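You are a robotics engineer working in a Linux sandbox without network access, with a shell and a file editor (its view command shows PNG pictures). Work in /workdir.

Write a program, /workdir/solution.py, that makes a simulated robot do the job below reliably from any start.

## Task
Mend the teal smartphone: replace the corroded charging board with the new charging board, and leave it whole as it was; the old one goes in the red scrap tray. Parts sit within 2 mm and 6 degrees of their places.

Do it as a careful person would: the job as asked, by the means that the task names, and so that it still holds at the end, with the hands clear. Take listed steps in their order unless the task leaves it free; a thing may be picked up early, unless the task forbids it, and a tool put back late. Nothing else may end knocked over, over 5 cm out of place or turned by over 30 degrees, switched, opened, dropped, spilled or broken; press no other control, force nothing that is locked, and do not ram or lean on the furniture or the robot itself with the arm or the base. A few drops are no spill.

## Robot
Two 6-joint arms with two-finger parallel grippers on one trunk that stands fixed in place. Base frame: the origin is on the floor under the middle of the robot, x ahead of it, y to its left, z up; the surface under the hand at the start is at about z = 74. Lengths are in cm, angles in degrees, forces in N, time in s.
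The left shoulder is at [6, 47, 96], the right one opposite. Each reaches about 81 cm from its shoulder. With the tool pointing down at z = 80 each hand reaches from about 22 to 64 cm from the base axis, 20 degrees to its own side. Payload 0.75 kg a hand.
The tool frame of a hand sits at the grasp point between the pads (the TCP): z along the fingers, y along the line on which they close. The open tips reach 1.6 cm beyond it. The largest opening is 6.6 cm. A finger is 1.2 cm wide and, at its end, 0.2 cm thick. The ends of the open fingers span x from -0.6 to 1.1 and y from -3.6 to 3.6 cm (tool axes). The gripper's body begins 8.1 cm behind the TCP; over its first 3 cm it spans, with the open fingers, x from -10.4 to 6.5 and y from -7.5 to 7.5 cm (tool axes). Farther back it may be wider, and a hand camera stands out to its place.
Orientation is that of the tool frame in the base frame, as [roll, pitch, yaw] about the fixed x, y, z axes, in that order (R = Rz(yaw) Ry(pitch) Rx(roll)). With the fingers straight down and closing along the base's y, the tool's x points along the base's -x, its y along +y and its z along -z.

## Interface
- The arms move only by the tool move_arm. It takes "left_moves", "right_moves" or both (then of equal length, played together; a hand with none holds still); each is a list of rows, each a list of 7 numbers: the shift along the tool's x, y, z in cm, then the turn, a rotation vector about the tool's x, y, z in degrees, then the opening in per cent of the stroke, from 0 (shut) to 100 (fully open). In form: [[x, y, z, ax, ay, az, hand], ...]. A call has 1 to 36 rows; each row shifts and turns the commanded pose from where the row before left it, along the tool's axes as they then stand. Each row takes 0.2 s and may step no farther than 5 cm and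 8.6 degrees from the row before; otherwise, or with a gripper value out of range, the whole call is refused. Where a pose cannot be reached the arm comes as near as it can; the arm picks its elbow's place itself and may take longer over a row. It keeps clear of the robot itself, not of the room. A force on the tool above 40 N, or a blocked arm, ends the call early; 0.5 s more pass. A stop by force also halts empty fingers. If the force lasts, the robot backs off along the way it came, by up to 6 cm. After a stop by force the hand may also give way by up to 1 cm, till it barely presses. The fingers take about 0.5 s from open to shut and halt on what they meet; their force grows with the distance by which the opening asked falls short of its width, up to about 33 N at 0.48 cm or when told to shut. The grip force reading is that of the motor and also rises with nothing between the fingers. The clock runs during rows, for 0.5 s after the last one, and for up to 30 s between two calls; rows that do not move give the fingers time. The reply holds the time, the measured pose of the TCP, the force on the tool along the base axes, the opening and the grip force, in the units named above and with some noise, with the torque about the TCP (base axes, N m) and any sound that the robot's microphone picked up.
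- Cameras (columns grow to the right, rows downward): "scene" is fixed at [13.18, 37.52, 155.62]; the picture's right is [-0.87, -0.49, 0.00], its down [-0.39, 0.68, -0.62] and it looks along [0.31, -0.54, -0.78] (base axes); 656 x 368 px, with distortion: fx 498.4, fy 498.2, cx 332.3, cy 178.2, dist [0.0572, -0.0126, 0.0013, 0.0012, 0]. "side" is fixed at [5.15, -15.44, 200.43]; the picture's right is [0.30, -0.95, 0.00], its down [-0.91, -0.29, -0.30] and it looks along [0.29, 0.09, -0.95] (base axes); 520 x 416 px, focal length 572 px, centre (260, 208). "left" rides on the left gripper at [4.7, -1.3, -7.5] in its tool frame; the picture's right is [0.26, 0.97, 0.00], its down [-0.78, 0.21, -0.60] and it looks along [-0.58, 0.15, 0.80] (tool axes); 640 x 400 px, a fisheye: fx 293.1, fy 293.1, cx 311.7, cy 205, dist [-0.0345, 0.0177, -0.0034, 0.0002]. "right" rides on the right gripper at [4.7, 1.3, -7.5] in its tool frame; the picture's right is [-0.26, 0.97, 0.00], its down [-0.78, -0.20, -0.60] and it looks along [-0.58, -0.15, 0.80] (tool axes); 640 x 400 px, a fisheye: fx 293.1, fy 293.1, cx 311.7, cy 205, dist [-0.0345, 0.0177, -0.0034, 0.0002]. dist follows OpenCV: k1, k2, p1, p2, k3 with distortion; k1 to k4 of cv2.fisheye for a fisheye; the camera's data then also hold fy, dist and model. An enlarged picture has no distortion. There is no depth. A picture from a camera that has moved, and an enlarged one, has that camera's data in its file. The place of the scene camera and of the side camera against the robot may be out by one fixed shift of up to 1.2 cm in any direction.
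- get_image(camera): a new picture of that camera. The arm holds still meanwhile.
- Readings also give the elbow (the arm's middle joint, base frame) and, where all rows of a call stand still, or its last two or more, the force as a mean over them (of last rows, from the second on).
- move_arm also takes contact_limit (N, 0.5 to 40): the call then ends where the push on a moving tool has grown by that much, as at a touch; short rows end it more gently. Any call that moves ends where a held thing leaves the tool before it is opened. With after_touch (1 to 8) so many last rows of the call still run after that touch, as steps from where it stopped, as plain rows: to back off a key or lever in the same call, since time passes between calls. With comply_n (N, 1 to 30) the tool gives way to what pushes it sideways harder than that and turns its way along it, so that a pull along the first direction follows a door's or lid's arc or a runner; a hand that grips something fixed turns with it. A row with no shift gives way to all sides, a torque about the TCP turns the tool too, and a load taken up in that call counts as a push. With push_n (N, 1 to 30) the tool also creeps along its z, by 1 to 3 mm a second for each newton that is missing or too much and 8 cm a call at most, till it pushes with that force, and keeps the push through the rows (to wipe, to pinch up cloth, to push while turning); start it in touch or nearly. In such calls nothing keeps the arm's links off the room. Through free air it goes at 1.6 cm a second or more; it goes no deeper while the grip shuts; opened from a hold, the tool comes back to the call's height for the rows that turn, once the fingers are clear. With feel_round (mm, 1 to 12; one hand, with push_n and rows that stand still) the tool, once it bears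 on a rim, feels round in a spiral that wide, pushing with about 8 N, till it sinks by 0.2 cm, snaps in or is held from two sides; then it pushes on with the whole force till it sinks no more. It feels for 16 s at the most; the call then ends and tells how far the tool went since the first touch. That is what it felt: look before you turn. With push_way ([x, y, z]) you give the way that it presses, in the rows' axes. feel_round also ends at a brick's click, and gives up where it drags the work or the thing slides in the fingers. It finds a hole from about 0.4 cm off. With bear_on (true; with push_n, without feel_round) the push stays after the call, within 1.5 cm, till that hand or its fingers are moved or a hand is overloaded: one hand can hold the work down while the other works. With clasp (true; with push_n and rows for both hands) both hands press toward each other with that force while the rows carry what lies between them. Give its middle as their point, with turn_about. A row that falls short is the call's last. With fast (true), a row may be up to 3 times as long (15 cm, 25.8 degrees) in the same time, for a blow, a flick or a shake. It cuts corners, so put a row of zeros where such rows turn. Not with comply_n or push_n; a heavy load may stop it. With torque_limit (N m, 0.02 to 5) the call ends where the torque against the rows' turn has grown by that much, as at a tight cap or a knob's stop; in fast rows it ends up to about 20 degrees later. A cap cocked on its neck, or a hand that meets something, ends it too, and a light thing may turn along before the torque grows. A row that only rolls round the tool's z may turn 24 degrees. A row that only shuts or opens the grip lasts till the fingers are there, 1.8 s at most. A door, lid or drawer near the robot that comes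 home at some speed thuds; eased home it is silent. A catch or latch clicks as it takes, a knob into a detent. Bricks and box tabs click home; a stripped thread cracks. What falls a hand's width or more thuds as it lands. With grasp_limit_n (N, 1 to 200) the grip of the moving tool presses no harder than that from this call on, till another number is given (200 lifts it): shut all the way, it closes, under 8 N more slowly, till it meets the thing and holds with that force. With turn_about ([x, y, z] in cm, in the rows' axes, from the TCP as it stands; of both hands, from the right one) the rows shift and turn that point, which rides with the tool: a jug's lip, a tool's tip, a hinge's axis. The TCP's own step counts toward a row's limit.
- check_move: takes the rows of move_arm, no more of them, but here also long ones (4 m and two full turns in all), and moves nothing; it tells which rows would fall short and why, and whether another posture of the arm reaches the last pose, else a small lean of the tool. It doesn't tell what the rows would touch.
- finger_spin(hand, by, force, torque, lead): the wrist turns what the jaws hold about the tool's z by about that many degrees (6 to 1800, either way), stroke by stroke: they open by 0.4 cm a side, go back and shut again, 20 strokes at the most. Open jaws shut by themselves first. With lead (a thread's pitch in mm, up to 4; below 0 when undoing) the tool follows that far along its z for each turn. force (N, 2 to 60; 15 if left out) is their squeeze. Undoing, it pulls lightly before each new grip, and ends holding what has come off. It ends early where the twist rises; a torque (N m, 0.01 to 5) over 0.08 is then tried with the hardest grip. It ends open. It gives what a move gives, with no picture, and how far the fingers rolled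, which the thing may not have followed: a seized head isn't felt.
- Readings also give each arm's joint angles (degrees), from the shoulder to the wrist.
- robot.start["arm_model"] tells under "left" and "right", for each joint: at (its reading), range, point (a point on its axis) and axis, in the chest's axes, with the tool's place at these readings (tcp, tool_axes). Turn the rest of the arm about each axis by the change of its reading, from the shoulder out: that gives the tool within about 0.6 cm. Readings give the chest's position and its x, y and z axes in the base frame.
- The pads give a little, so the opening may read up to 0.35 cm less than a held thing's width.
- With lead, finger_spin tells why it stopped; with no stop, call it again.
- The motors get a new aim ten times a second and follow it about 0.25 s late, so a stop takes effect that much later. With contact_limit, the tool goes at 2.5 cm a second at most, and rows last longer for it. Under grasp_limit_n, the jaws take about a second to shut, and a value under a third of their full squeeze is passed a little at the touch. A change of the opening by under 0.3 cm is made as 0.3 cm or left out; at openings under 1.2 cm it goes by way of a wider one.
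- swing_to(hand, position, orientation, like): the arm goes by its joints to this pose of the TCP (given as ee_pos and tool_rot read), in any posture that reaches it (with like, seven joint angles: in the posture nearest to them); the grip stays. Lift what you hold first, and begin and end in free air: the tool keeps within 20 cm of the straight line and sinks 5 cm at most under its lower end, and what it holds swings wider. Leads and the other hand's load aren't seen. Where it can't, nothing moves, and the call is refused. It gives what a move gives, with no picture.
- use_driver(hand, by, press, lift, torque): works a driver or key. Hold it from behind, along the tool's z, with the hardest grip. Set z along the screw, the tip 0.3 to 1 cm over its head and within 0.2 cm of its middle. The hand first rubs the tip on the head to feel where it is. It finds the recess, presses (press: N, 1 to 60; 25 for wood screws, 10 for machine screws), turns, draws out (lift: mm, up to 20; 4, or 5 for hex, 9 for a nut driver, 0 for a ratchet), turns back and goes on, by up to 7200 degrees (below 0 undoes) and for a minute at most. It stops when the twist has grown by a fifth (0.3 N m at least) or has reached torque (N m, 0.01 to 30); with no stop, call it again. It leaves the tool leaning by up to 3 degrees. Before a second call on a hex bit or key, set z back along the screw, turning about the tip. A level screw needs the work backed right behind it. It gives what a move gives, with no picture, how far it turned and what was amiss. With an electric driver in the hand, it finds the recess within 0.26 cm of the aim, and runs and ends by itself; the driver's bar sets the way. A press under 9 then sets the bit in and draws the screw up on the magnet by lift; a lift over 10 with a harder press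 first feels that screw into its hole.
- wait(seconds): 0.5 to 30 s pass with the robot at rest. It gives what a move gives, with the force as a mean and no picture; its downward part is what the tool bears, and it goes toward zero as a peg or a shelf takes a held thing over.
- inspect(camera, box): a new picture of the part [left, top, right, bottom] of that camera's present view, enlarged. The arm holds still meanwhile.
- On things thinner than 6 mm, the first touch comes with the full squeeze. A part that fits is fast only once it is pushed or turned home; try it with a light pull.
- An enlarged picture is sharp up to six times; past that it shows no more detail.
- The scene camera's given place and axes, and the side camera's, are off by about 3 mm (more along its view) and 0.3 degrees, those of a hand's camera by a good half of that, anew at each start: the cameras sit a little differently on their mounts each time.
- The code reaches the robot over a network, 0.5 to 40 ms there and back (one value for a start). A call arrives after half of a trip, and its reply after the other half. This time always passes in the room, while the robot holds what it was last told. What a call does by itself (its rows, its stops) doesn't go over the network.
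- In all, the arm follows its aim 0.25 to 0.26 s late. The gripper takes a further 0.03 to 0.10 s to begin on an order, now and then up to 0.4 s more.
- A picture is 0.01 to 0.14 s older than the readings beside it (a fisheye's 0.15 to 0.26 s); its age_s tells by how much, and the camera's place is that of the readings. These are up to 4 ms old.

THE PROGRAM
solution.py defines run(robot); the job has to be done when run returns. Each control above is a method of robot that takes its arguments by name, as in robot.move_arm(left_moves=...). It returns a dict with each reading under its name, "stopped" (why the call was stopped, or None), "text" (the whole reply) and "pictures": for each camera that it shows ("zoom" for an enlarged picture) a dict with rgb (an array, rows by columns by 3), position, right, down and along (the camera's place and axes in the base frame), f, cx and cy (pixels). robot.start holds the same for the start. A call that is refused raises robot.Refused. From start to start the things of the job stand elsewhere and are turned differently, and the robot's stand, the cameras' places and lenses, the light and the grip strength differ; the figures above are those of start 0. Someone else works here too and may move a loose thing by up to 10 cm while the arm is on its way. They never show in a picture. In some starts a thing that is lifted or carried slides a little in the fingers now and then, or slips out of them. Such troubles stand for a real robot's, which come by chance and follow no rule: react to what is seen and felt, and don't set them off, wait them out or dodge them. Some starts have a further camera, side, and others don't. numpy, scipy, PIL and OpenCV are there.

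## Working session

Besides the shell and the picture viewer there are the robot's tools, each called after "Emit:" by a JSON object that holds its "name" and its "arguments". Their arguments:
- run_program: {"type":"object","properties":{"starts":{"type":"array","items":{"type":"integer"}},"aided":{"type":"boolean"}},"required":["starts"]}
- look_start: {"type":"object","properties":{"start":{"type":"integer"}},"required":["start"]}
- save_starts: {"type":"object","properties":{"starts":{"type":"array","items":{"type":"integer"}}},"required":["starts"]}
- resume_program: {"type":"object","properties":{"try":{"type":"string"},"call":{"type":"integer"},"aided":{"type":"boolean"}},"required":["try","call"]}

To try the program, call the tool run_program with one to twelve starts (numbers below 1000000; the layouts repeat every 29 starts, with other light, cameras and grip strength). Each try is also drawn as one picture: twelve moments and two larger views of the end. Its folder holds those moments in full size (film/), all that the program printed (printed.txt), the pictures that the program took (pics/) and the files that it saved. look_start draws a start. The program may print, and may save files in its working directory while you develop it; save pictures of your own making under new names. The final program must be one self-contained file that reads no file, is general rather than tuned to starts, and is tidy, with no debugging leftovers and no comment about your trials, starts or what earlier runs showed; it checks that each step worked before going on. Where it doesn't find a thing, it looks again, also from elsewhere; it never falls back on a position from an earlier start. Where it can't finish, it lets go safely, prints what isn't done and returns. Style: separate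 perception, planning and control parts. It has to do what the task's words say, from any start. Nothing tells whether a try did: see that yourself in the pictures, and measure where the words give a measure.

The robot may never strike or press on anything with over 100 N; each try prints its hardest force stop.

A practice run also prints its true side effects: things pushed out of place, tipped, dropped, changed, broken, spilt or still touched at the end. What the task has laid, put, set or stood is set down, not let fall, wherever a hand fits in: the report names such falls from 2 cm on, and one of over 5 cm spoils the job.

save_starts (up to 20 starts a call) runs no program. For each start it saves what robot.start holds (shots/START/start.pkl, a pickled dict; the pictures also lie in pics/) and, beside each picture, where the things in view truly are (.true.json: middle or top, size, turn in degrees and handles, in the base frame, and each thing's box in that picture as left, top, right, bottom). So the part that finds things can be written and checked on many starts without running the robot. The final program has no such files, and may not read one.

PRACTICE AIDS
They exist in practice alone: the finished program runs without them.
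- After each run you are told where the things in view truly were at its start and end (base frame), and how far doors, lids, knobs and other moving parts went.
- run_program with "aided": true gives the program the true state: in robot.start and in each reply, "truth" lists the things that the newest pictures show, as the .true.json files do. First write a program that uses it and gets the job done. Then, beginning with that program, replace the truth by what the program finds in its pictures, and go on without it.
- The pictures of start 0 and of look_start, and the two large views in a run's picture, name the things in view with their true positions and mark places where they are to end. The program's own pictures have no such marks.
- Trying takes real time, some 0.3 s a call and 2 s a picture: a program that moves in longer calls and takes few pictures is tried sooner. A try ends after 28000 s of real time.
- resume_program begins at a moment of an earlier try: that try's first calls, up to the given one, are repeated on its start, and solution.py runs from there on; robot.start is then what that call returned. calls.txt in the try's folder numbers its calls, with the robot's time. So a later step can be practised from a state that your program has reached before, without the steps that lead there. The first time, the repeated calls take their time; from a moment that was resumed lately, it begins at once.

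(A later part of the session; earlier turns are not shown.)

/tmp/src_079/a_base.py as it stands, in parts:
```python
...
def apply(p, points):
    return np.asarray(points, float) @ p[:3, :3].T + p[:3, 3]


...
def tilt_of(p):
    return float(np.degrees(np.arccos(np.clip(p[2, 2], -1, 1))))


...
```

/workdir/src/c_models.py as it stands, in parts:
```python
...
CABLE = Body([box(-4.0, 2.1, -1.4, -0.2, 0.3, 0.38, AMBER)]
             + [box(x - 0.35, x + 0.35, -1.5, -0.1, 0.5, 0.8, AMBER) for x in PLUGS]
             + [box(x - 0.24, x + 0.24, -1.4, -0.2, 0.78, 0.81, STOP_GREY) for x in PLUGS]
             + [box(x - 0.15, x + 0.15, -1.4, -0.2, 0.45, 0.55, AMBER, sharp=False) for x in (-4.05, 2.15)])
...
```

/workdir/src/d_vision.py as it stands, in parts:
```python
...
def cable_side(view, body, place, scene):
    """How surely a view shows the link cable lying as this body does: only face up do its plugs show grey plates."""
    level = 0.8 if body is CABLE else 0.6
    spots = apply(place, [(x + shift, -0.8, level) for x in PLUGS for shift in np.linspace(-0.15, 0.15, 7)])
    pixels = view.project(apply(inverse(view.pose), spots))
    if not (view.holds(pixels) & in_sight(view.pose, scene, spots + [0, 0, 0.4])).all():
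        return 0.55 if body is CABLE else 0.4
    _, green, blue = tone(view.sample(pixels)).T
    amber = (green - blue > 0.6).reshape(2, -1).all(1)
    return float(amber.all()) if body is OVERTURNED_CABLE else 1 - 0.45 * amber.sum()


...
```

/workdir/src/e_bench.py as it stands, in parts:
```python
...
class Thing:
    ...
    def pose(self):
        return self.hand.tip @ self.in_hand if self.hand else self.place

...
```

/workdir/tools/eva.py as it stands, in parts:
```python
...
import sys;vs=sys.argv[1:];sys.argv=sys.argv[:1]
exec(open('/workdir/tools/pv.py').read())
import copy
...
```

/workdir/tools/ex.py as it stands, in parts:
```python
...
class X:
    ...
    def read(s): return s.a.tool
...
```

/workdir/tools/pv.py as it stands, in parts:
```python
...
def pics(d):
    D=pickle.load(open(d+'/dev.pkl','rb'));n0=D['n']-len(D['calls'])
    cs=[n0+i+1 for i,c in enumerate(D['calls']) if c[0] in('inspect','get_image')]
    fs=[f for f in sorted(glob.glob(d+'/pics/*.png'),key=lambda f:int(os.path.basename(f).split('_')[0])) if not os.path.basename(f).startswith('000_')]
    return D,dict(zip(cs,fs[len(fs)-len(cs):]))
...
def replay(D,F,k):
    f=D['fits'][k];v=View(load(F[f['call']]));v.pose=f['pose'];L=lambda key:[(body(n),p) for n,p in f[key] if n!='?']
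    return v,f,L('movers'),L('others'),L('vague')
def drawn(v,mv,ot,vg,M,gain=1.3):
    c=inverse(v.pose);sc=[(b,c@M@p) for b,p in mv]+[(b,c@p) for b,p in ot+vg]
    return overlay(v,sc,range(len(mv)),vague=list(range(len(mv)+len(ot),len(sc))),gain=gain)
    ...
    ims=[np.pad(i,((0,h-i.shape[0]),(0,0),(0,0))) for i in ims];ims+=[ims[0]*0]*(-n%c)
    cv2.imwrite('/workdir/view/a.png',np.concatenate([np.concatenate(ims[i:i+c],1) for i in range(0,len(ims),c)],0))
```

```bash
cd /workdir; for s in 2125 2126 2127 2128 2129 2130; do echo "#### $s"; awk '/--- flipping/{p=1} p' runs/081_start$s/out.txt | grep -v "resembles\|misfit\|fit#\| lift \|spot \| pick \| touch \|eased\|rolled\|=====\|!! " | sed 's/   T .*\(cable[^|]*\).*/   T \1/; s/link cable/cable/; s/  */ /g; s/|.*gap/gap/; s/search cable [^]]*\]/search/; s/the right arm stopped in//; s/the left arm stopped in//' | grep -v "^ T [^c]\|^ T co" | cut -c1-85 | head -48; done
```

```text
#### 2125
--- flipping
220 grip -30 0 1.4 [0.04 0.01 0.02] gap 1.3 off [-1.3 0.4]
231 tip over [-0.21 -0.43 -0.49] gap 1.3 off [1.3 0.2]
 T cable -11.3,-14.2,-1.2 y-88 t180 z-1.4
--- flipped
247 search None False 0.4 [-11.13 -14.22 -1.22] -88.06 0.45
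247 search None True 0.35 [-11.3 -14.14 -1.28] -88.24 0.8
249 search None False 0.29 [-11.36 -13.91 -0.8 ] -83.42 7.62
254 search None True 0.97 [-11.34 -14.01 -0.92] -87.96 0.87
273 TROUBLE the fingers do not come down beside the cable
288 TROUBLE  row 1 (right hand): the force on the tool passed its limit at 40 N (the 
323 TROUBLE the fingers do not come down beside the cable
339 grip 0 3 1.4 [-0.3 -0.12 0.06] gap 1.12 off [-0.4 0.1]
349 set cable 0.01 gap 1.14 off [ 1.5 -0.1]
355 lies cable [-11.58 -16.07 -1.14] -90.0 0.0
367 TROUBLE the fingers do not come down beside the cable
381 TROUBLE the fingers do not come down beside the cable
394 TROUBLE  row 3 (right hand): the force on the tool passed its limit at 40 N (the 
408 TROUBLE the fingers do not come down beside the cable
442 TROUBLE the fingers do not come down beside the cable
467 grip 0 3 1.4 [0.06 0.12 0.02] gap 1.3 off [-0.6 0.2]
478 set cable -0.1 gap 1.3 off [1.4 0.3]
484 lies cable [-11.6 -16.43 -1.18] -90.54 0.02
493 close up 0.61 [-10.37 -17.39 -2.09] yaw -91.6 0.48
493 TROUBLE the cable is not where it was
FAILED step,*args) if hasattr(job,'attempt') else step(*args)
 ~~~~~~~~~~~^^^^^^^^^^^^
 File "solution.py", line 2386, in attempt
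 return step(*arguments)
 File "<string>", line 21, in <lambda>
 File "<string>", line 17, in after
 File "solution.py", line 2297, in take_out
 self.find(part)
 ~~~~~~~~~^^^^^^
 File "solution.py", line 2259, in find
 self.take(part, [], [])
 ~~~~~~~~~^^^^^^^^^^^^^^
 File "solution.py", line 2281, in take
 self.pick(part, *plan)
 ~~~~~~~~~^^^^^^^^^^^^^
 File "solution.py", line 1861, in pick
 self.approach(hand, part, clear, 0.15)
 ~~~~~~~~~~~~~^^^^^^^^^^^^^^^^^^^^^^^^^
 File "solution.py", line 1953, in approach
 self.watch(hand, part, 0.3)
 ~~~~~~~~~~^^^^^^^^^^^^^^^^^
 File "solution.py", line 1831, in watch
 raise Trouble(f"the {part.name} is not where it was")
#### 2126
--- flipping
213 grip -30 0 1.4 [ 0.03 -0.09 0. ] gap 1.29 off [-1.2 0.3]
224 tip over [ 0.16 -0.6 -0.06] gap 1.29 off [1.3 0. ]
 T cable -14.6,-18.7,-1.2 y-89 t180 z-1.4
--- flipped
240 search None True 1.08 [-14.5 -18.77 -1.13] -88.58 1.19
256 TROUBLE the fingers do not come down beside the cable
269 TROUBLE the fingers do not come down beside the cable
295 grip 0 2 1.4 [-0.05 -0.02 -0.25] gap 1.29 off [-0.6 -0.1]
306 set cable -0.1 gap 1.29 off [1.9 0.1]
312 lies cable [-15.14 -20.51 -1.3 ] -90.01 0.01
325 TROUBLE the fingers do not come down beside the cable
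342 grip -30 1 1.4 [0.1 0.06 0.01] gap 1.29 off [-1. 0.2]
353 tip over [-0.04 0.25 0.14] gap 1.29 off [1.3 0.2]
367 search None False 1.12 [-15.19 -22.94 -0.86] -91.92 0.75
 T cable -15.2,-23,-1.2 y268 t0 z-1.4 
--- after False
--- flipping
385 grip -30 0 1.4 [-0.09 -0.35 0.02] gap 1.29 off [-0.5 0.1]
395 tip over [ 0.25 -0.3 0.18] gap 1.29 off [1.3 0.1]
 T cable -14.6,-19.1,-1.2 y-90 t180 z-1.4
--- flipped
411 search None True 1.06 [-14.5 -19.11 -0.89] -89.33 1.1
424 TROUBLE the fingers do not come down beside the cable
438 TROUBLE the fingers do not come down beside the cable
464 grip 0 2 1.4 [ 0.02 0.04 -0.26] gap 1.29 off [-0.7 0.2]
475 set cable -0.1 gap 1.29 off [1.7 0.1]
481 lies cable [-15.05 -20.62 -1.2 ] -90.22 0.01
493 TROUBLE the fingers do not come down beside the cable
510 TROUBLE the fingers do not come down beside the cable
546 TROUBLE the fingers do not come down beside the cable
561 grip -30 1 1.4 [0.12 0.06 0.02] gap 1.29 off [-1. 0.2]
571 tip over [0.01 0.34 0.21] gap 1.29 off [1.2 0.2]
585 search None False 1.1 [-15.06 -22.6 -0.75] -94.23 0.79
 T cable -15.1,-22.6,-1.2 y266 t0 z-1.4
--- after False
END call 587 real 863
#### 2127
--- flipping
231 close up 0.77 [-17.9 -10.58 -1.79] yaw -1.7 0.38
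hook trouble the cable is not where it was
246 grip 0 4 1.4 [-0.2 -0.04 -0.03] gap 1.28 off [-0.6 0.1]
257 set cable -0.18 gap 1.28 off [ 1.8 -0. ]
263 lies cable [-19.6 -9.8 -1.12] 0.39 0.08
282 grip -30 0 1.4 [ 0.12 -0.25 0.24] gap 1.29 off [-1. 0.2]
293 tip over [-0.02 -0.36 -0.11] gap 1.29 off [1.5 0.1]
hook trouble  row 4 (right hand): the held thing left the tool; the commanded pose is
 T cable -16.6,-20.3,2.5 y267 t105 z-1.4
--- flipped
306 search None True 1.0 [-16.53 -17.6 -0.86] -86.34 2.76
 T cable -16.9,-16.9,-1 y-87 t177 z-1.4
310 close up 0.86 [-17.2 -19.27 -2.13] yaw -85.9 1.19
310 TROUBLE the cable is not where it was
321 TROUBLE  row 3 (right hand): the force on the tool passed its limit at 40 N (the 
335 TROUBLE  row 3 (right hand): the force on the tool passed its limit at 40 N (the 
346 TROUBLE  row 3 (right hand): the force on the tool passed its limit at 49 N (the 
361 grip 0 3 1.4 [-0.19 -0.08 -0.01] gap 1.28 off [-0.7 0. ]
372 set cable -0.09 gap 1.29 off [1.7 0.1]
378 lies cable [-15.42 -20.02 -1.33] -88.62 0.01
381 close up 0.5 [-15.81 -22.28 -1.7 ] yaw -89.0 0.35
381 TROUBLE the cable is not where it was
388 search None True 1.01 [-15.43 -20.31 -1.16] -88.58 0.95
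 T cable -15.8,-19.5,-1.2 y-90 t180 z-1.4
392 close up 0.65 [-15.94 -21.8 -1.72] yaw -88.8 0.11
392 TROUBLE the cable is not where it was
412 grip -30 0 1.4 [-0.14 -0.39 0.01] gap 0.0 off [-0.8 0.2]
413 TROUBLE the fingers did not close well on the cable
418 close up -0.0 [-16. -21.56 -2.04] yaw -88.0 0.46
418 TROUBLE the cable is not where it was
425 search None True 1.02 [-15.35 -20. -1.18] -88.48 0.92
 T cable -15.7,-19.2,-1.2 y-90 t180 z-1.4
439 grip -30 1 1.4 [ 0.05 -0. -0.03] gap 1.28 off [-1.2 0. ]
450 tip over [-0.34 0.12 -0.89] gap 1.28 off [1.1 0.1]
464 search None False 0.58 [-13.65 -22.51 -1.11] -91.94 0.14
466 search None False 0.44 [-13.61 -21.94 -1.14] -91.75 0.29
466 search None True 0.35 [-13.75 -21.92 -1.29] -91.73 0.95
468 search None False 1.07 [-13.64 -22.5 -1.1 ] -92.17 0.39
 T cable -14,-21.6,-1.2 y267 t0 z-1.4
--- after False
--- flipping
486 grip -30 0 1.4 [-0.22 -0.33 0.01] gap 1.29 off [-0.7 0. ]
498 tip over [ 0.1 -0.36 -0.47] gap 1.28 off [ 1.3 -0. ]
hook trouble  row 4 (right hand): the held thing left the tool; the commanded pose is
 T cable -10.9,-21.2,-1.2 y143 t180 z-1.4
--- flipped
511 search None True 0.98 [-10.48 -21.86 -1.07] -36.59 0.81
#### 2128
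--- flipping
232 grip -30 0 1.4 [-0.15 0.07 0.06] gap 1.28 off [-0.8 0.2]
243 tip over [-0.1 -0.29 -0.48] gap 1.28 off [1. 0.3]
 T cable -15.1,-18.9,-1.2 y-89 t180 z-1.4
--- flipped
259 search None False 0.32 [-14.86 -18.14 -1.03] -87.68 3.92
259 search None True 1.03 [-14.95 -18.95 -1.23] -89.57 1.36
272 TROUBLE the fingers do not come down beside the cable
285 TROUBLE  row 3 (right hand): the force on the tool passed its limit at 49 N (the 
317 grip 0 2 1.4 [ 0.04 0.17 -0.29] gap 1.28 off [-1. 0.2]
328 set cable -0.33 gap 1.28 off [1.4 0.2]
334 lies cable [-15.55 -20.63 -1.28] -89.59 0.01
348 TROUBLE  row 3 (right hand): the force on the tool passed its limit at 40 N (the 
363 TROUBLE the fingers do not come down beside the cable
376 TROUBLE  row 3 (right hand): the force on the tool passed its limit at 41 N (the 
395 TROUBLE the fingers do not come down beside the cable
423 grip 0 2 1.4 [ 0.02 0.14 -0.24] gap 1.28 off [-0.9 0.2]
433 set cable 0.06 gap 1.28 off [1.5 0.1]
439 lies cable [-15.56 -20.64 -1.31] -89.48 0.0
451 TROUBLE  row 3 (right hand): the force on the tool passed its limit at 40 N (the 
465 TROUBLE the fingers do not come down beside the cable
481 TROUBLE  row 2 (right hand): the force on the tool passed its limit at 40 N (the 
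FAILED ion.py", line 2281, in take
 self.pick(part, *plan)
 ~~~~~~~~~^^^^^^^^^^^^^
 File "solution.py", line 1869, in pick
 self.stand_by(hand, part, play)
 ~~~~~~~~~~~~~^^^^^^^^^^^^^^^^^^
 File "solution.py", line 1974, in stand_by
 hand.settle(above_sole(0.3), [(0, 0, 0)], min(0.15, play / 6), 0.2, 3)
 ~~~~~~~~~~~^^^^^^^^^^^^^^^^^^^^^^^^^^^^^^^^^^^^^^^^^^^^^^^^^^^^^^^^^^^
 File "solution.py", line 1438, in settle
 self.step(tip, np.mean(points, 0), rest=1)
 ~~~~~~~~~^^^^^^^^^^^^^^^^^^^^^^^^^^^^^^^^^
 File "solution.py", line 1387, in step
 self.check()
 ~~~~~~~~~~^^
 File "solution.py", line 1358, in check
 raise Trouble(f"the {self.side} arm {self.arm.stopped}")
<run_path>.Trouble:  row 2 (right hand): the force on the tool passed its limit at 40

 T cable -15.9,-20.4,-1.2 y-89 t180 z-1.4
#### 2129
--- flipping
216 grip -30 0 1.4 [0.02 0.18 0.49] gap 1.29 off [-0.8 0.3]
228 tip over [-0.17 -0.1 -0.47] gap 1.29 off [1.5 0.2]
hook trouble  row 8 (left hand): the held thing left the tool; the commanded pose is 
236 close up -0.01 [-12.39 11.26 -1.51] yaw 89.1 2.15
hook trouble the cable is not where it was
 T cable -11.3,18.7,-1.2 y-89 t180 z-1.4
--- flipped
245 search None True 0.97 [-11.12 18.52 -1.32] 90.03 1.37
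261 TROUBLE the fingers do not come down beside the cable
277 TROUBLE the fingers do not come down beside the cable
291 TROUBLE the fingers do not come down beside the cable
308 TROUBLE the fingers do not come down beside the cable
345 TROUBLE the fingers do not come down beside the cable
371 grip 0 3 1.4 [ 0.05 -0.21 0.04] gap 1.29 off [-0.4 0.1]
383 set cable -0.23 gap 1.29 off [1.6 0.3]
389 lies cable [-11.44 10.58 -1.52] -89.28 2.94
403 TROUBLE the fingers do not come down beside the cable
435 TROUBLE the fingers do not come down beside the cable
456 TROUBLE the fingers do not come down beside the cable
461 close up 0.57 [-11.38 8.78 -1.54] yaw -90.6 1.06
461 TROUBLE the cable is not where it was
FAILED Traceback (most recent call last):
 File "solution.py", line 2533, in run
 job.attempt(step,*args) if hasattr(job,'attempt') else step(*args)
 ~~~~~~~~~~~^^^^^^^^^^^^
 File "solution.py", line 2386, in attempt
 return step(*arguments)
 File "<string>", line 21, in <lambda>
 File "<string>", line 17, in after
 File "solution.py", line 2297, in take_out
 self.find(part)
 ~~~~~~~~~^^^^^^
 File "solution.py", line 2259, in find
 self.take(part, [], [])
 ~~~~~~~~~^^^^^^^^^^^^^^
 File "solution.py", line 2281, in take
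 self.pick(part, *plan)
 ~~~~~~~~~^^^^^^^^^^^^^
 File "solution.py", line 1857, in pick
 self.watch(hand, part, 1.0)
 ~~~~~~~~~~^^^^^^^^^^^^^^^^^
 File "solution.py", line 1831, in watch
 raise Trouble(f"the {part.name} is not where it was")
<run_path>.Trouble: the cable is not where it was

 T cable -11.5,10.5,-1.2 y92 t180 z-1.4
#### 2130
--- flipping
hook trouble the fingers do not come down beside the cable
293 grip -30 0 1.4 [ 0.04 0.08 -0.18] gap 1.28 off [-1.3 0.4]
303 tip over [0. 0.12 0.27] gap 1.28 off [1.8 0.2]
 T cable -9.7,19.7,-1.2 y-3 t180 z-1.4
--- flipped
319 search None True 0.97 [-9.65 19.22 -1.15] -3.3 0.49
339 TROUBLE the fingers do not come down beside the cable
359 TROUBLE the fingers do not come down beside the cable
400 grip 0 2 1.4 [-0.11 -0.06 0.05] gap 1.29 off [0.1 0.3]
412 set cable 0.3 gap 1.28 off [1.9 0.2]
418 lies cable [-6.07 19.6 -1.68] -0.32 0.02
437 TROUBLE the fingers do not come down beside the cable
449 TROUBLE the fingers do not come down beside the cable
469 TROUBLE the fingers do not come down beside the cable
508 TROUBLE the fingers do not come down beside the cable
551 TROUBLE the fingers do not come down beside the cable
587 TROUBLE the fingers do not come down beside the cable
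607 grip 0 4 1.4 [-0.35 -0.21 0.04] gap 1.29 off [-0.3 0.2]
617 set cable 0.04 gap 1.29 off [1.6 0.1]
623 lies cable [-6.59 19.89 -1.37] 0.64 0.04
644 TROUBLE the fingers do not come down beside the cable
FAILED ceback (most recent call last):
 File "solution.py", line 2533, in run
 job.attempt(step,*args) if hasattr(job,'attempt') else step(*args)
 ~~~~~~~~~~~^^^^^^^^^^^^
 File "solution.py", line 2386, in attempt
 return step(*arguments)
 File "<string>", line 21, in <lambda>
 File "<string>", line 17, in after
 File "solution.py", line 2297, in take_out
 self.find(part)
 ~~~~~~~~~^^^^^^
 File "solution.py", line 2259, in find
 self.take(part, [], [])
 ~~~~~~~~~^^^^^^^^^^^^^^
 File "solution.py", line 2281, in take
 self.pick(part, *plan)
 ~~~~~~~~~^^^^^^^^^^^^^
 File "solution.py", line 1869, in pick
 self.stand_by(hand, part, play)
 ~~~~~~~~~~~~~^^^^^^^^^^^^^^^^^^
 File "solution.py", line 2001, in stand_by
 raise Trouble(f"the fingers do not come down beside the {part.name}")
<run_path>.Trouble: the fingers do not come down beside the cable
```

```bash
cd /workdir && f(){ awk -v a=$2 -v b=$3 '{if($1+0>0)n=$1+0; if(n>=a&&n<=b)print}' runs/081_start$1/out.txt | grep -v "   T \|search" | sed 's/link cable/cable/; s/  */ /g; s/ gap.*//' | cut -c1-120; echo; }; f 2126 240 269; f 2126 312 342; f 2128 259 285; f 2129 245 277; f 2130 319 339; cp -r src /tmp/src_081
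```

```text
244 resembles cable 0.89
248 resembles cable 0.87
248 pick cable 0.86 [ 0.14 0.04 -0.78] | r tip [-14.46 -21.87 -0.72] F [-6. -3. 6.]
251 resembles cable 0.87
251 pick cable 0.86 [-0.03 0.05 -0.87] | r tip [-14.43 -22.04 -0.58] F [ 9. 3. -11.]
255 touch 0.57 | r tip [-14.37 -22.02 -0.93] F [-13. -9. 28.]
256 TROUBLE the fingers do not come down beside the cable
260 resembles cable 0.88
264 resembles cable 0.87
264 pick cable 0.86 [-0.02 0.11 -0.72] | r tip [-14.39 -22.02 -0.78] F [-5. -4. 6.]
268 touch 0.64 | r tip [-14.31 -21.97 -0.91] F [-11. -10. 31.]
269 TROUBLE the fingers do not come down beside the cable

312 resembles cable 0.96
312 lies cable [-15.14 -20.51 -1.3 ] -90.01 0.01
315 resembles cable 0.89
320 resembles cable 0.87
320 pick cable 0.86 [ 0.08 0.01 -0.8 ] | r tip [-15.11 -23.63 -0.57] F [ 1. 2. -1.]
324 touch 0.57 | r tip [-14.94 -23.72 -0.84] F [-8. -8. 25.]
325 TROUBLE the fingers do not come down beside the cable
330 resembles cable 0.97
335 resembles cable 0.97
335 pick cable 0.86 [-0.02 -0.01 -0.78] | r tip [-15.03 -17.14 -0.14] F [-2. -2. -6.]
338 touch 0.11 | r tip [-15.06 -17.19 -0.86] F [-8. -9. 10.]
341 eased 0.02 [0.11 0.06 0.03] | r tip [-15.07 -17.18 -0.84] F [ 4. 5. -6.]
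342 grip -30 1 1.4 [0.1 0.06 0.01] | r tip [-15.07 -17.17 -0.82] F [4. 4. 0.]

263 resembles cable 0.87
267 fit#211 OVERTURNED_CABLE r0.3 0.40/258 [-0.05 -0.15 -0. ] [ 0. -0. -0.1] 0.1s
267 fit#212 OVERTURNED_CABLE r0.3 0.41/254 [-0.05 -0.15 0. ] [ 0.4 -0.1 -0. ] 0.1s
267 resembles cable 0.73
267 pick cable 0.86 [ 0.06 -0. -0.86] | r tip [-14.51 -22.81 -1.06] F [-6. -3. 7.]
271 touch 0.75 | r tip [-14.42 -22.79 -1.22] F [-13. -9. 34.]
272 TROUBLE the fingers do not come down beside the cable
276 resembles cable 0.85
282 fit#215 OVERTURNED_CABLE r0.3 0.31/258 [-0.06 -0.09 0.07] [-0. -0. -0.1] 0.1s
282 fit#216 OVERTURNED_CABLE r0.3 0.40/258 [-0.02 -0.08 0.16] [ 0.3 -0.4 0. ] 0.1s
282 resembles cable 0.77
282 pick cable 0.86 [ 0.09 0.02 -0.95] | r tip [-14.59 -22.7 -1.18] F [1. 4. 2.]
285 !! ['stopped in row 3 (right hand): the force on the tool passed its limit at 49 N (the readings are from after the 
285 TROUBLE the right arm stopped in row 3 (right hand): the force on the tool passed its limit at 49 N (the readings ar

249 resembles cable 0.85
253 fit#212 OVERTURNED_CABLE r0.3 0.54/257 [ 0.06 -0.12 0.1 ] [ 0. 0. -0.] 0.1s
253 resembles cable 0.89
253 pick cable 0.86 [ 0.09 0.13 -0.64] | l tip [-12.06 21.2 -1.14] F [1. 0. 5.]
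256 resembles cable 0.84
256 pick cable 0.86 [ 0.11 -0.08 -0.93] | l tip [-11.86 21.2 -0.85] F [-1. 0. -8.]
260 touch 0.58 | l tip [-11.81 21.24 -1.24] F [-14. 6. 24.]
261 TROUBLE the fingers do not come down beside the cable
266 resembles cable 0.73
272 fit#217 OVERTURNED_CABLE r0.3 0.44/258 [-0. 0.03 -0.01] [-0. 0. 0.1] 0.1s
272 fit#218 OVERTURNED_CABLE r0.3 0.50/254 [0. 0.04 0.2 ] [-0.5 -0.1 0.1] 0.1s
272 resembles cable 0.75
272 pick cable 0.86 [-0.05 0.03 -0.95] | l tip [-10.75 14.45 -0.82] F [-4. 4. 2.]
276 touch 0.91 | l tip [-10.71 14.46 -0.92] F [-1. 0. 26.]
277 TROUBLE the fingers do not come down beside the cable

323 resembles cable 0.87
329 resembles cable 0.88
329 pick cable 0.86 [-0.13 -0.43 -1.03] | l tip [-6.36 18.7 -0.29] F [-6. 5. 9.]
334 resembles cable 0.88
334 pick cable 0.86 [-0.09 -0.18 -1. ] | l tip [-6.4 18.94 -0.27] F [ 9. -7. 9.]
338 touch 1.0 | l tip [-6.38 18.93 -0.32] F [ 16. -10. 28.]
339 TROUBLE the fingers do not come down beside the cable
```

```bash
cd /workdir && python3 - <<'EOF'
import sys;sys.argv=sys.argv[:1]
exec(open('/workdir/tools/pv.py').read())
ims=[]
for run,calls in (('2126',(244,248,312,335)),('2130',(323,329))):
    D,F=pics('/workdir/runs/081_start'+run)
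    for c in calls:
        k=[k for k,f in enumerate(D['fits']) if f['call']==c and f['movers'][0][0]=='OVERTURNED_CABLE' and f['reach']>0.15][-1]
        v,f,mv,ot,vg=replay(D,F,k);im=drawn(v,mv,ot,vg,f['motion']);p=f['motion']@mv[0][1]
        print(run,c,k,round(f['support'],2),'before',apply(mv[0][1],CABLE.middle),'after',apply(p,CABLE.middle),'tilt',round(tilt_of(p),1),'cam',v.pose[:3,3])
        cv2.putText(im,f'{run} {c}',(5,22),0,0.8,(0,255,255),2);ims.append(cv2.resize(im,(600,600)))
cv2.imwrite('/workdir/view/a.png',np.concatenate([np.concatenate(ims[i:i+3],1) for i in (0,3)],0))
EOF
```

```text
2126 244 188 0.88 before [-14.501 -18.768  -1.131] after [-14.538 -18.554  -1.609] tilt 1.2 cam [-13.4   -22.766  12.137]
2126 248 189 0.8 before [-14.538 -18.554  -1.609] after [-14.556 -18.609  -1.526] tilt 1.2 cam [-13.421 -22.498   9.553]
2126 312 201 0.95 before [-15.083 -20.522  -1.145] after [-15.141 -20.512  -1.304] tilt 0.0 cam [-13.873 -19.691  11.382]
2126 335 207 0.69 before [-15.043 -20.578  -1.027] after [-15.032 -20.549  -0.904] tilt 0.7 cam [-16.268 -16.506  10.11 ]
2130 323 258 0.86 before [-9.646 19.224 -1.152] after [-9.913 19.02  -1.435] tilt 0.5 cam [-5.628 17.833 11.964]
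2130 329 259 0.86 before [-9.913 19.02  -1.435] after [-9.861 19.306 -1.375] tilt 0.5 cam [-5.649 17.511  9.784]
```

View /workdir/view/a.png

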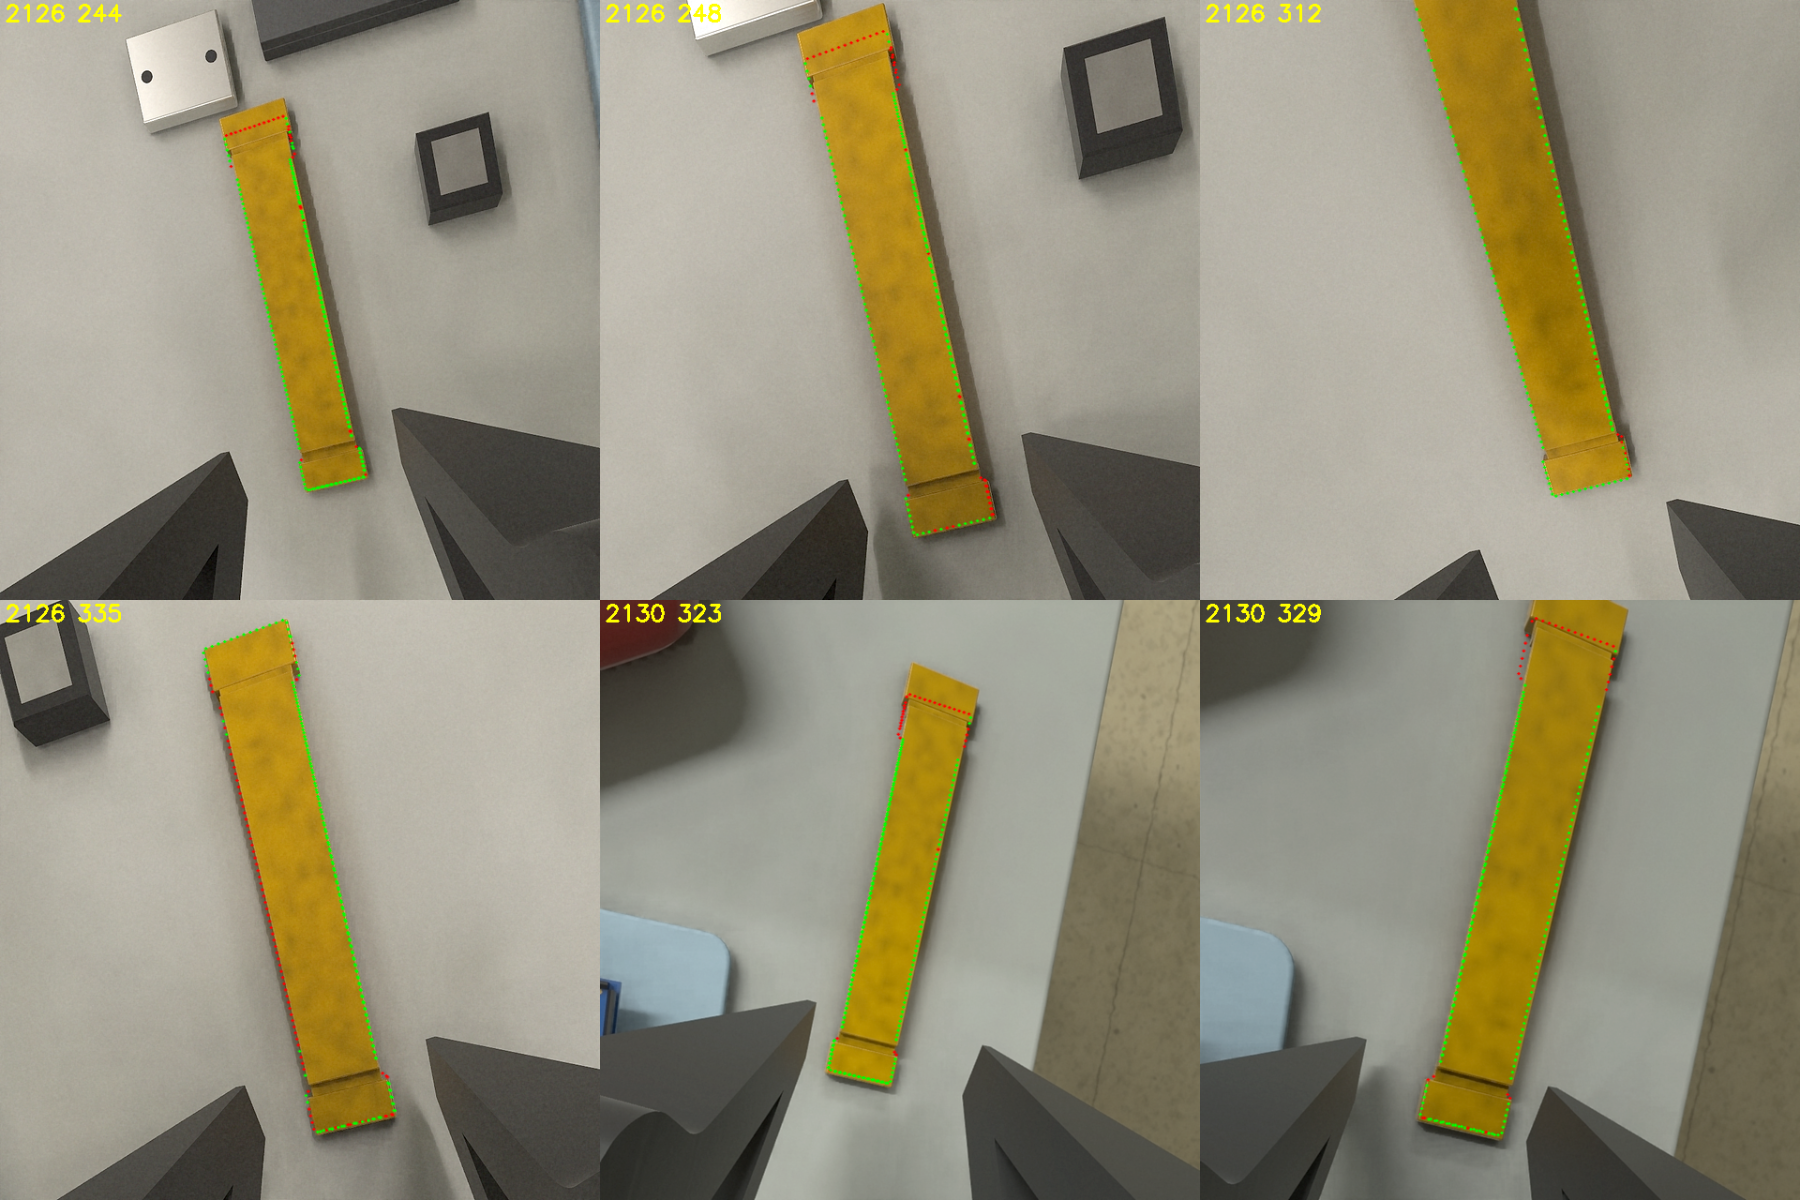

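```bash
cd /workdir; cp /tmp/final_079.py solution.py; echo '{}' > dev.json; wc solution.py; python3 tools/names.py solution.py | grep -v "unused local"; grep -n -i "DEV\|truth\|log(" solution.py | head; ls
```

```text
  2366  14927 123562 solution.py
unused globals ['run', 'STOP_GREY', 'finger']
attrs never read set()
long lines 0 max 120
337:    return np.log(colour + 18.0)
__pycache__
dev.json
pics
runs
shots
solution.py
src
start0
tools
view
```

```bash
cd /workdir; grep -n -i "open(\|pickle\|json\|import \|trial\|earlier run\|start [0-9]\|debug\|TODO\|imwrite\|\.save" solution.py | head -30; sed -n 1,120p solution.py
```

```text
7:import itertools
9:import cv2
10:import numpy as np
11:from scipy.ndimage import maximum_filter1d
12:from scipy.spatial import ConvexHull, Delaunay
13:from scipy.spatial.transform import Rotation
"""Mend the teal smartphone: swap its corroded charging board for the new one.

The file's parts are: shapes (what things look like), perception (where they are), control (moving the soft arms),
planning (which hand takes what, how, and to where) and the repair (its steps, each with its check).
Lengths are in cm and angles in degrees.  Poses are 4 x 4 matrices.
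"""
import itertools

import cv2
import numpy as np
from scipy.ndimage import maximum_filter1d
from scipy.spatial import ConvexHull, Delaunay
from scipy.spatial.transform import Rotation


class Trouble(Exception):
    """A step could not be done."""


def turn(vector):
    return Rotation.from_rotvec(vector, degrees=True).as_matrix()


def turn_of(matrix):
    return Rotation.from_matrix(matrix).as_rotvec(degrees=True)


def pose(position=(0, 0, 0), rotation=None, yaw=0.0):
    result = np.eye(4)
    result[:3, :3] = turn([0, 0, yaw]) if rotation is None else rotation
    result[:3, 3] = position
    return result


def inverse(p):
    return pose(-p[:3, :3].T @ p[:3, 3], p[:3, :3].T)


def apply(p, points):
    return np.asarray(points, float) @ p[:3, :3].T + p[:3, 3]


def nudge(step):
    """The pose for a small step: three shifts, then a rotation vector."""
    return pose(step[:3], turn(step[3:]))


def rigid(p):
    """The same pose, rid of the rounding errors that would grow from one correction to the next."""
    return nudge(step_of(p))


def step_of(p):
    return np.r_[p[:3, 3], turn_of(p[:3, :3])]


def yaw_of(p):
    return float(np.degrees(np.arctan2(p[1, 0], p[0, 0])))


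def tilt_of(p):
    return float(np.degrees(np.arccos(np.clip(p[2, 2], -1, 1))))


def best_of(entries):
    """Of some (score, thing, ...) entries the one with the highest score."""
    return max(entries, key=lambda entry: entry[0], default=(0.0, None))


def wrap(angle, period=360.0):
    return (angle + period / 2) % period - period / 2


# ----------------------------------------------------------------------------- shapes

class Solid:
    """A convex solid with the edges by which it can be found.  Seen at a slant, its sides take on their sheen."""

    def __init__(self, corners, colour, edges=(), side=None, sheen=None):
        planes = ConvexHull(corners).equations
        self.planes = planes[np.unique(planes.round(5), axis=0, return_index=True)[1]]
        self.corners = np.asarray(corners, float)
        self.colour = np.array(colour, float)
        self.side = 0.7 * self.colour if side is None else np.array(side, float)
        self.sheen = self.side if sheen is None else np.array(sheen, float)
        self.edges = list(edges)


def prism(outline, z0, z1, colour, sharp=True, **options):
    low = np.c_[outline, np.full(len(outline), z0)]
    top = np.c_[outline, np.full(len(outline), z1)]
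    rings = [top, low] if z1 - z0 > 0.08 else [top]
    edges = [(ring[i - 1], ring[i]) for ring in rings for i in range(len(ring))]
    return Solid(np.r_[low, top], colour, edges if sharp else (), **options)


def rounded(x0, x1, y0, y1, radius):
    corners = np.array([(x1, y1), (x0, y1), (x0, y0), (x1, y0)], float)
    if not radius:
        return corners
    signs = np.array([(1, 1), (-1, 1), (-1, -1), (1, -1)])
    return np.array([c - radius * s + radius * np.array([np.cos(a), np.sin(a)])
                     for k, (c, s) in enumerate(zip(corners, signs))
                     for a in np.radians(90 * k + np.arange(0, 91, 22.5))])


def box(x0, x1, y0, y1, z0, z1, colour, radius=0.0, **options):
    return prism(rounded(x0, x1, y0, y1, radius), z0, z1, colour, **options)


def wall(length, width, radius, thickness, z0, z1, colour, **options):
    """A closed wall with rounded corners about the origin, as a list of solids."""
    outer, inner = (rounded(d - length / 2, length / 2 - d, d - width / 2, width / 2 - d, radius - d)
                    for d in (0, thickness))
    pieces = [prism(np.array([outer[i - 1], outer[i], inner[i], inner[i - 1]]), z0, z1, colour, **options)
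              for i in range(len(outer))]
    for piece in pieces:
        piece.edges = piece.edges[1::2]
    return pieces
```

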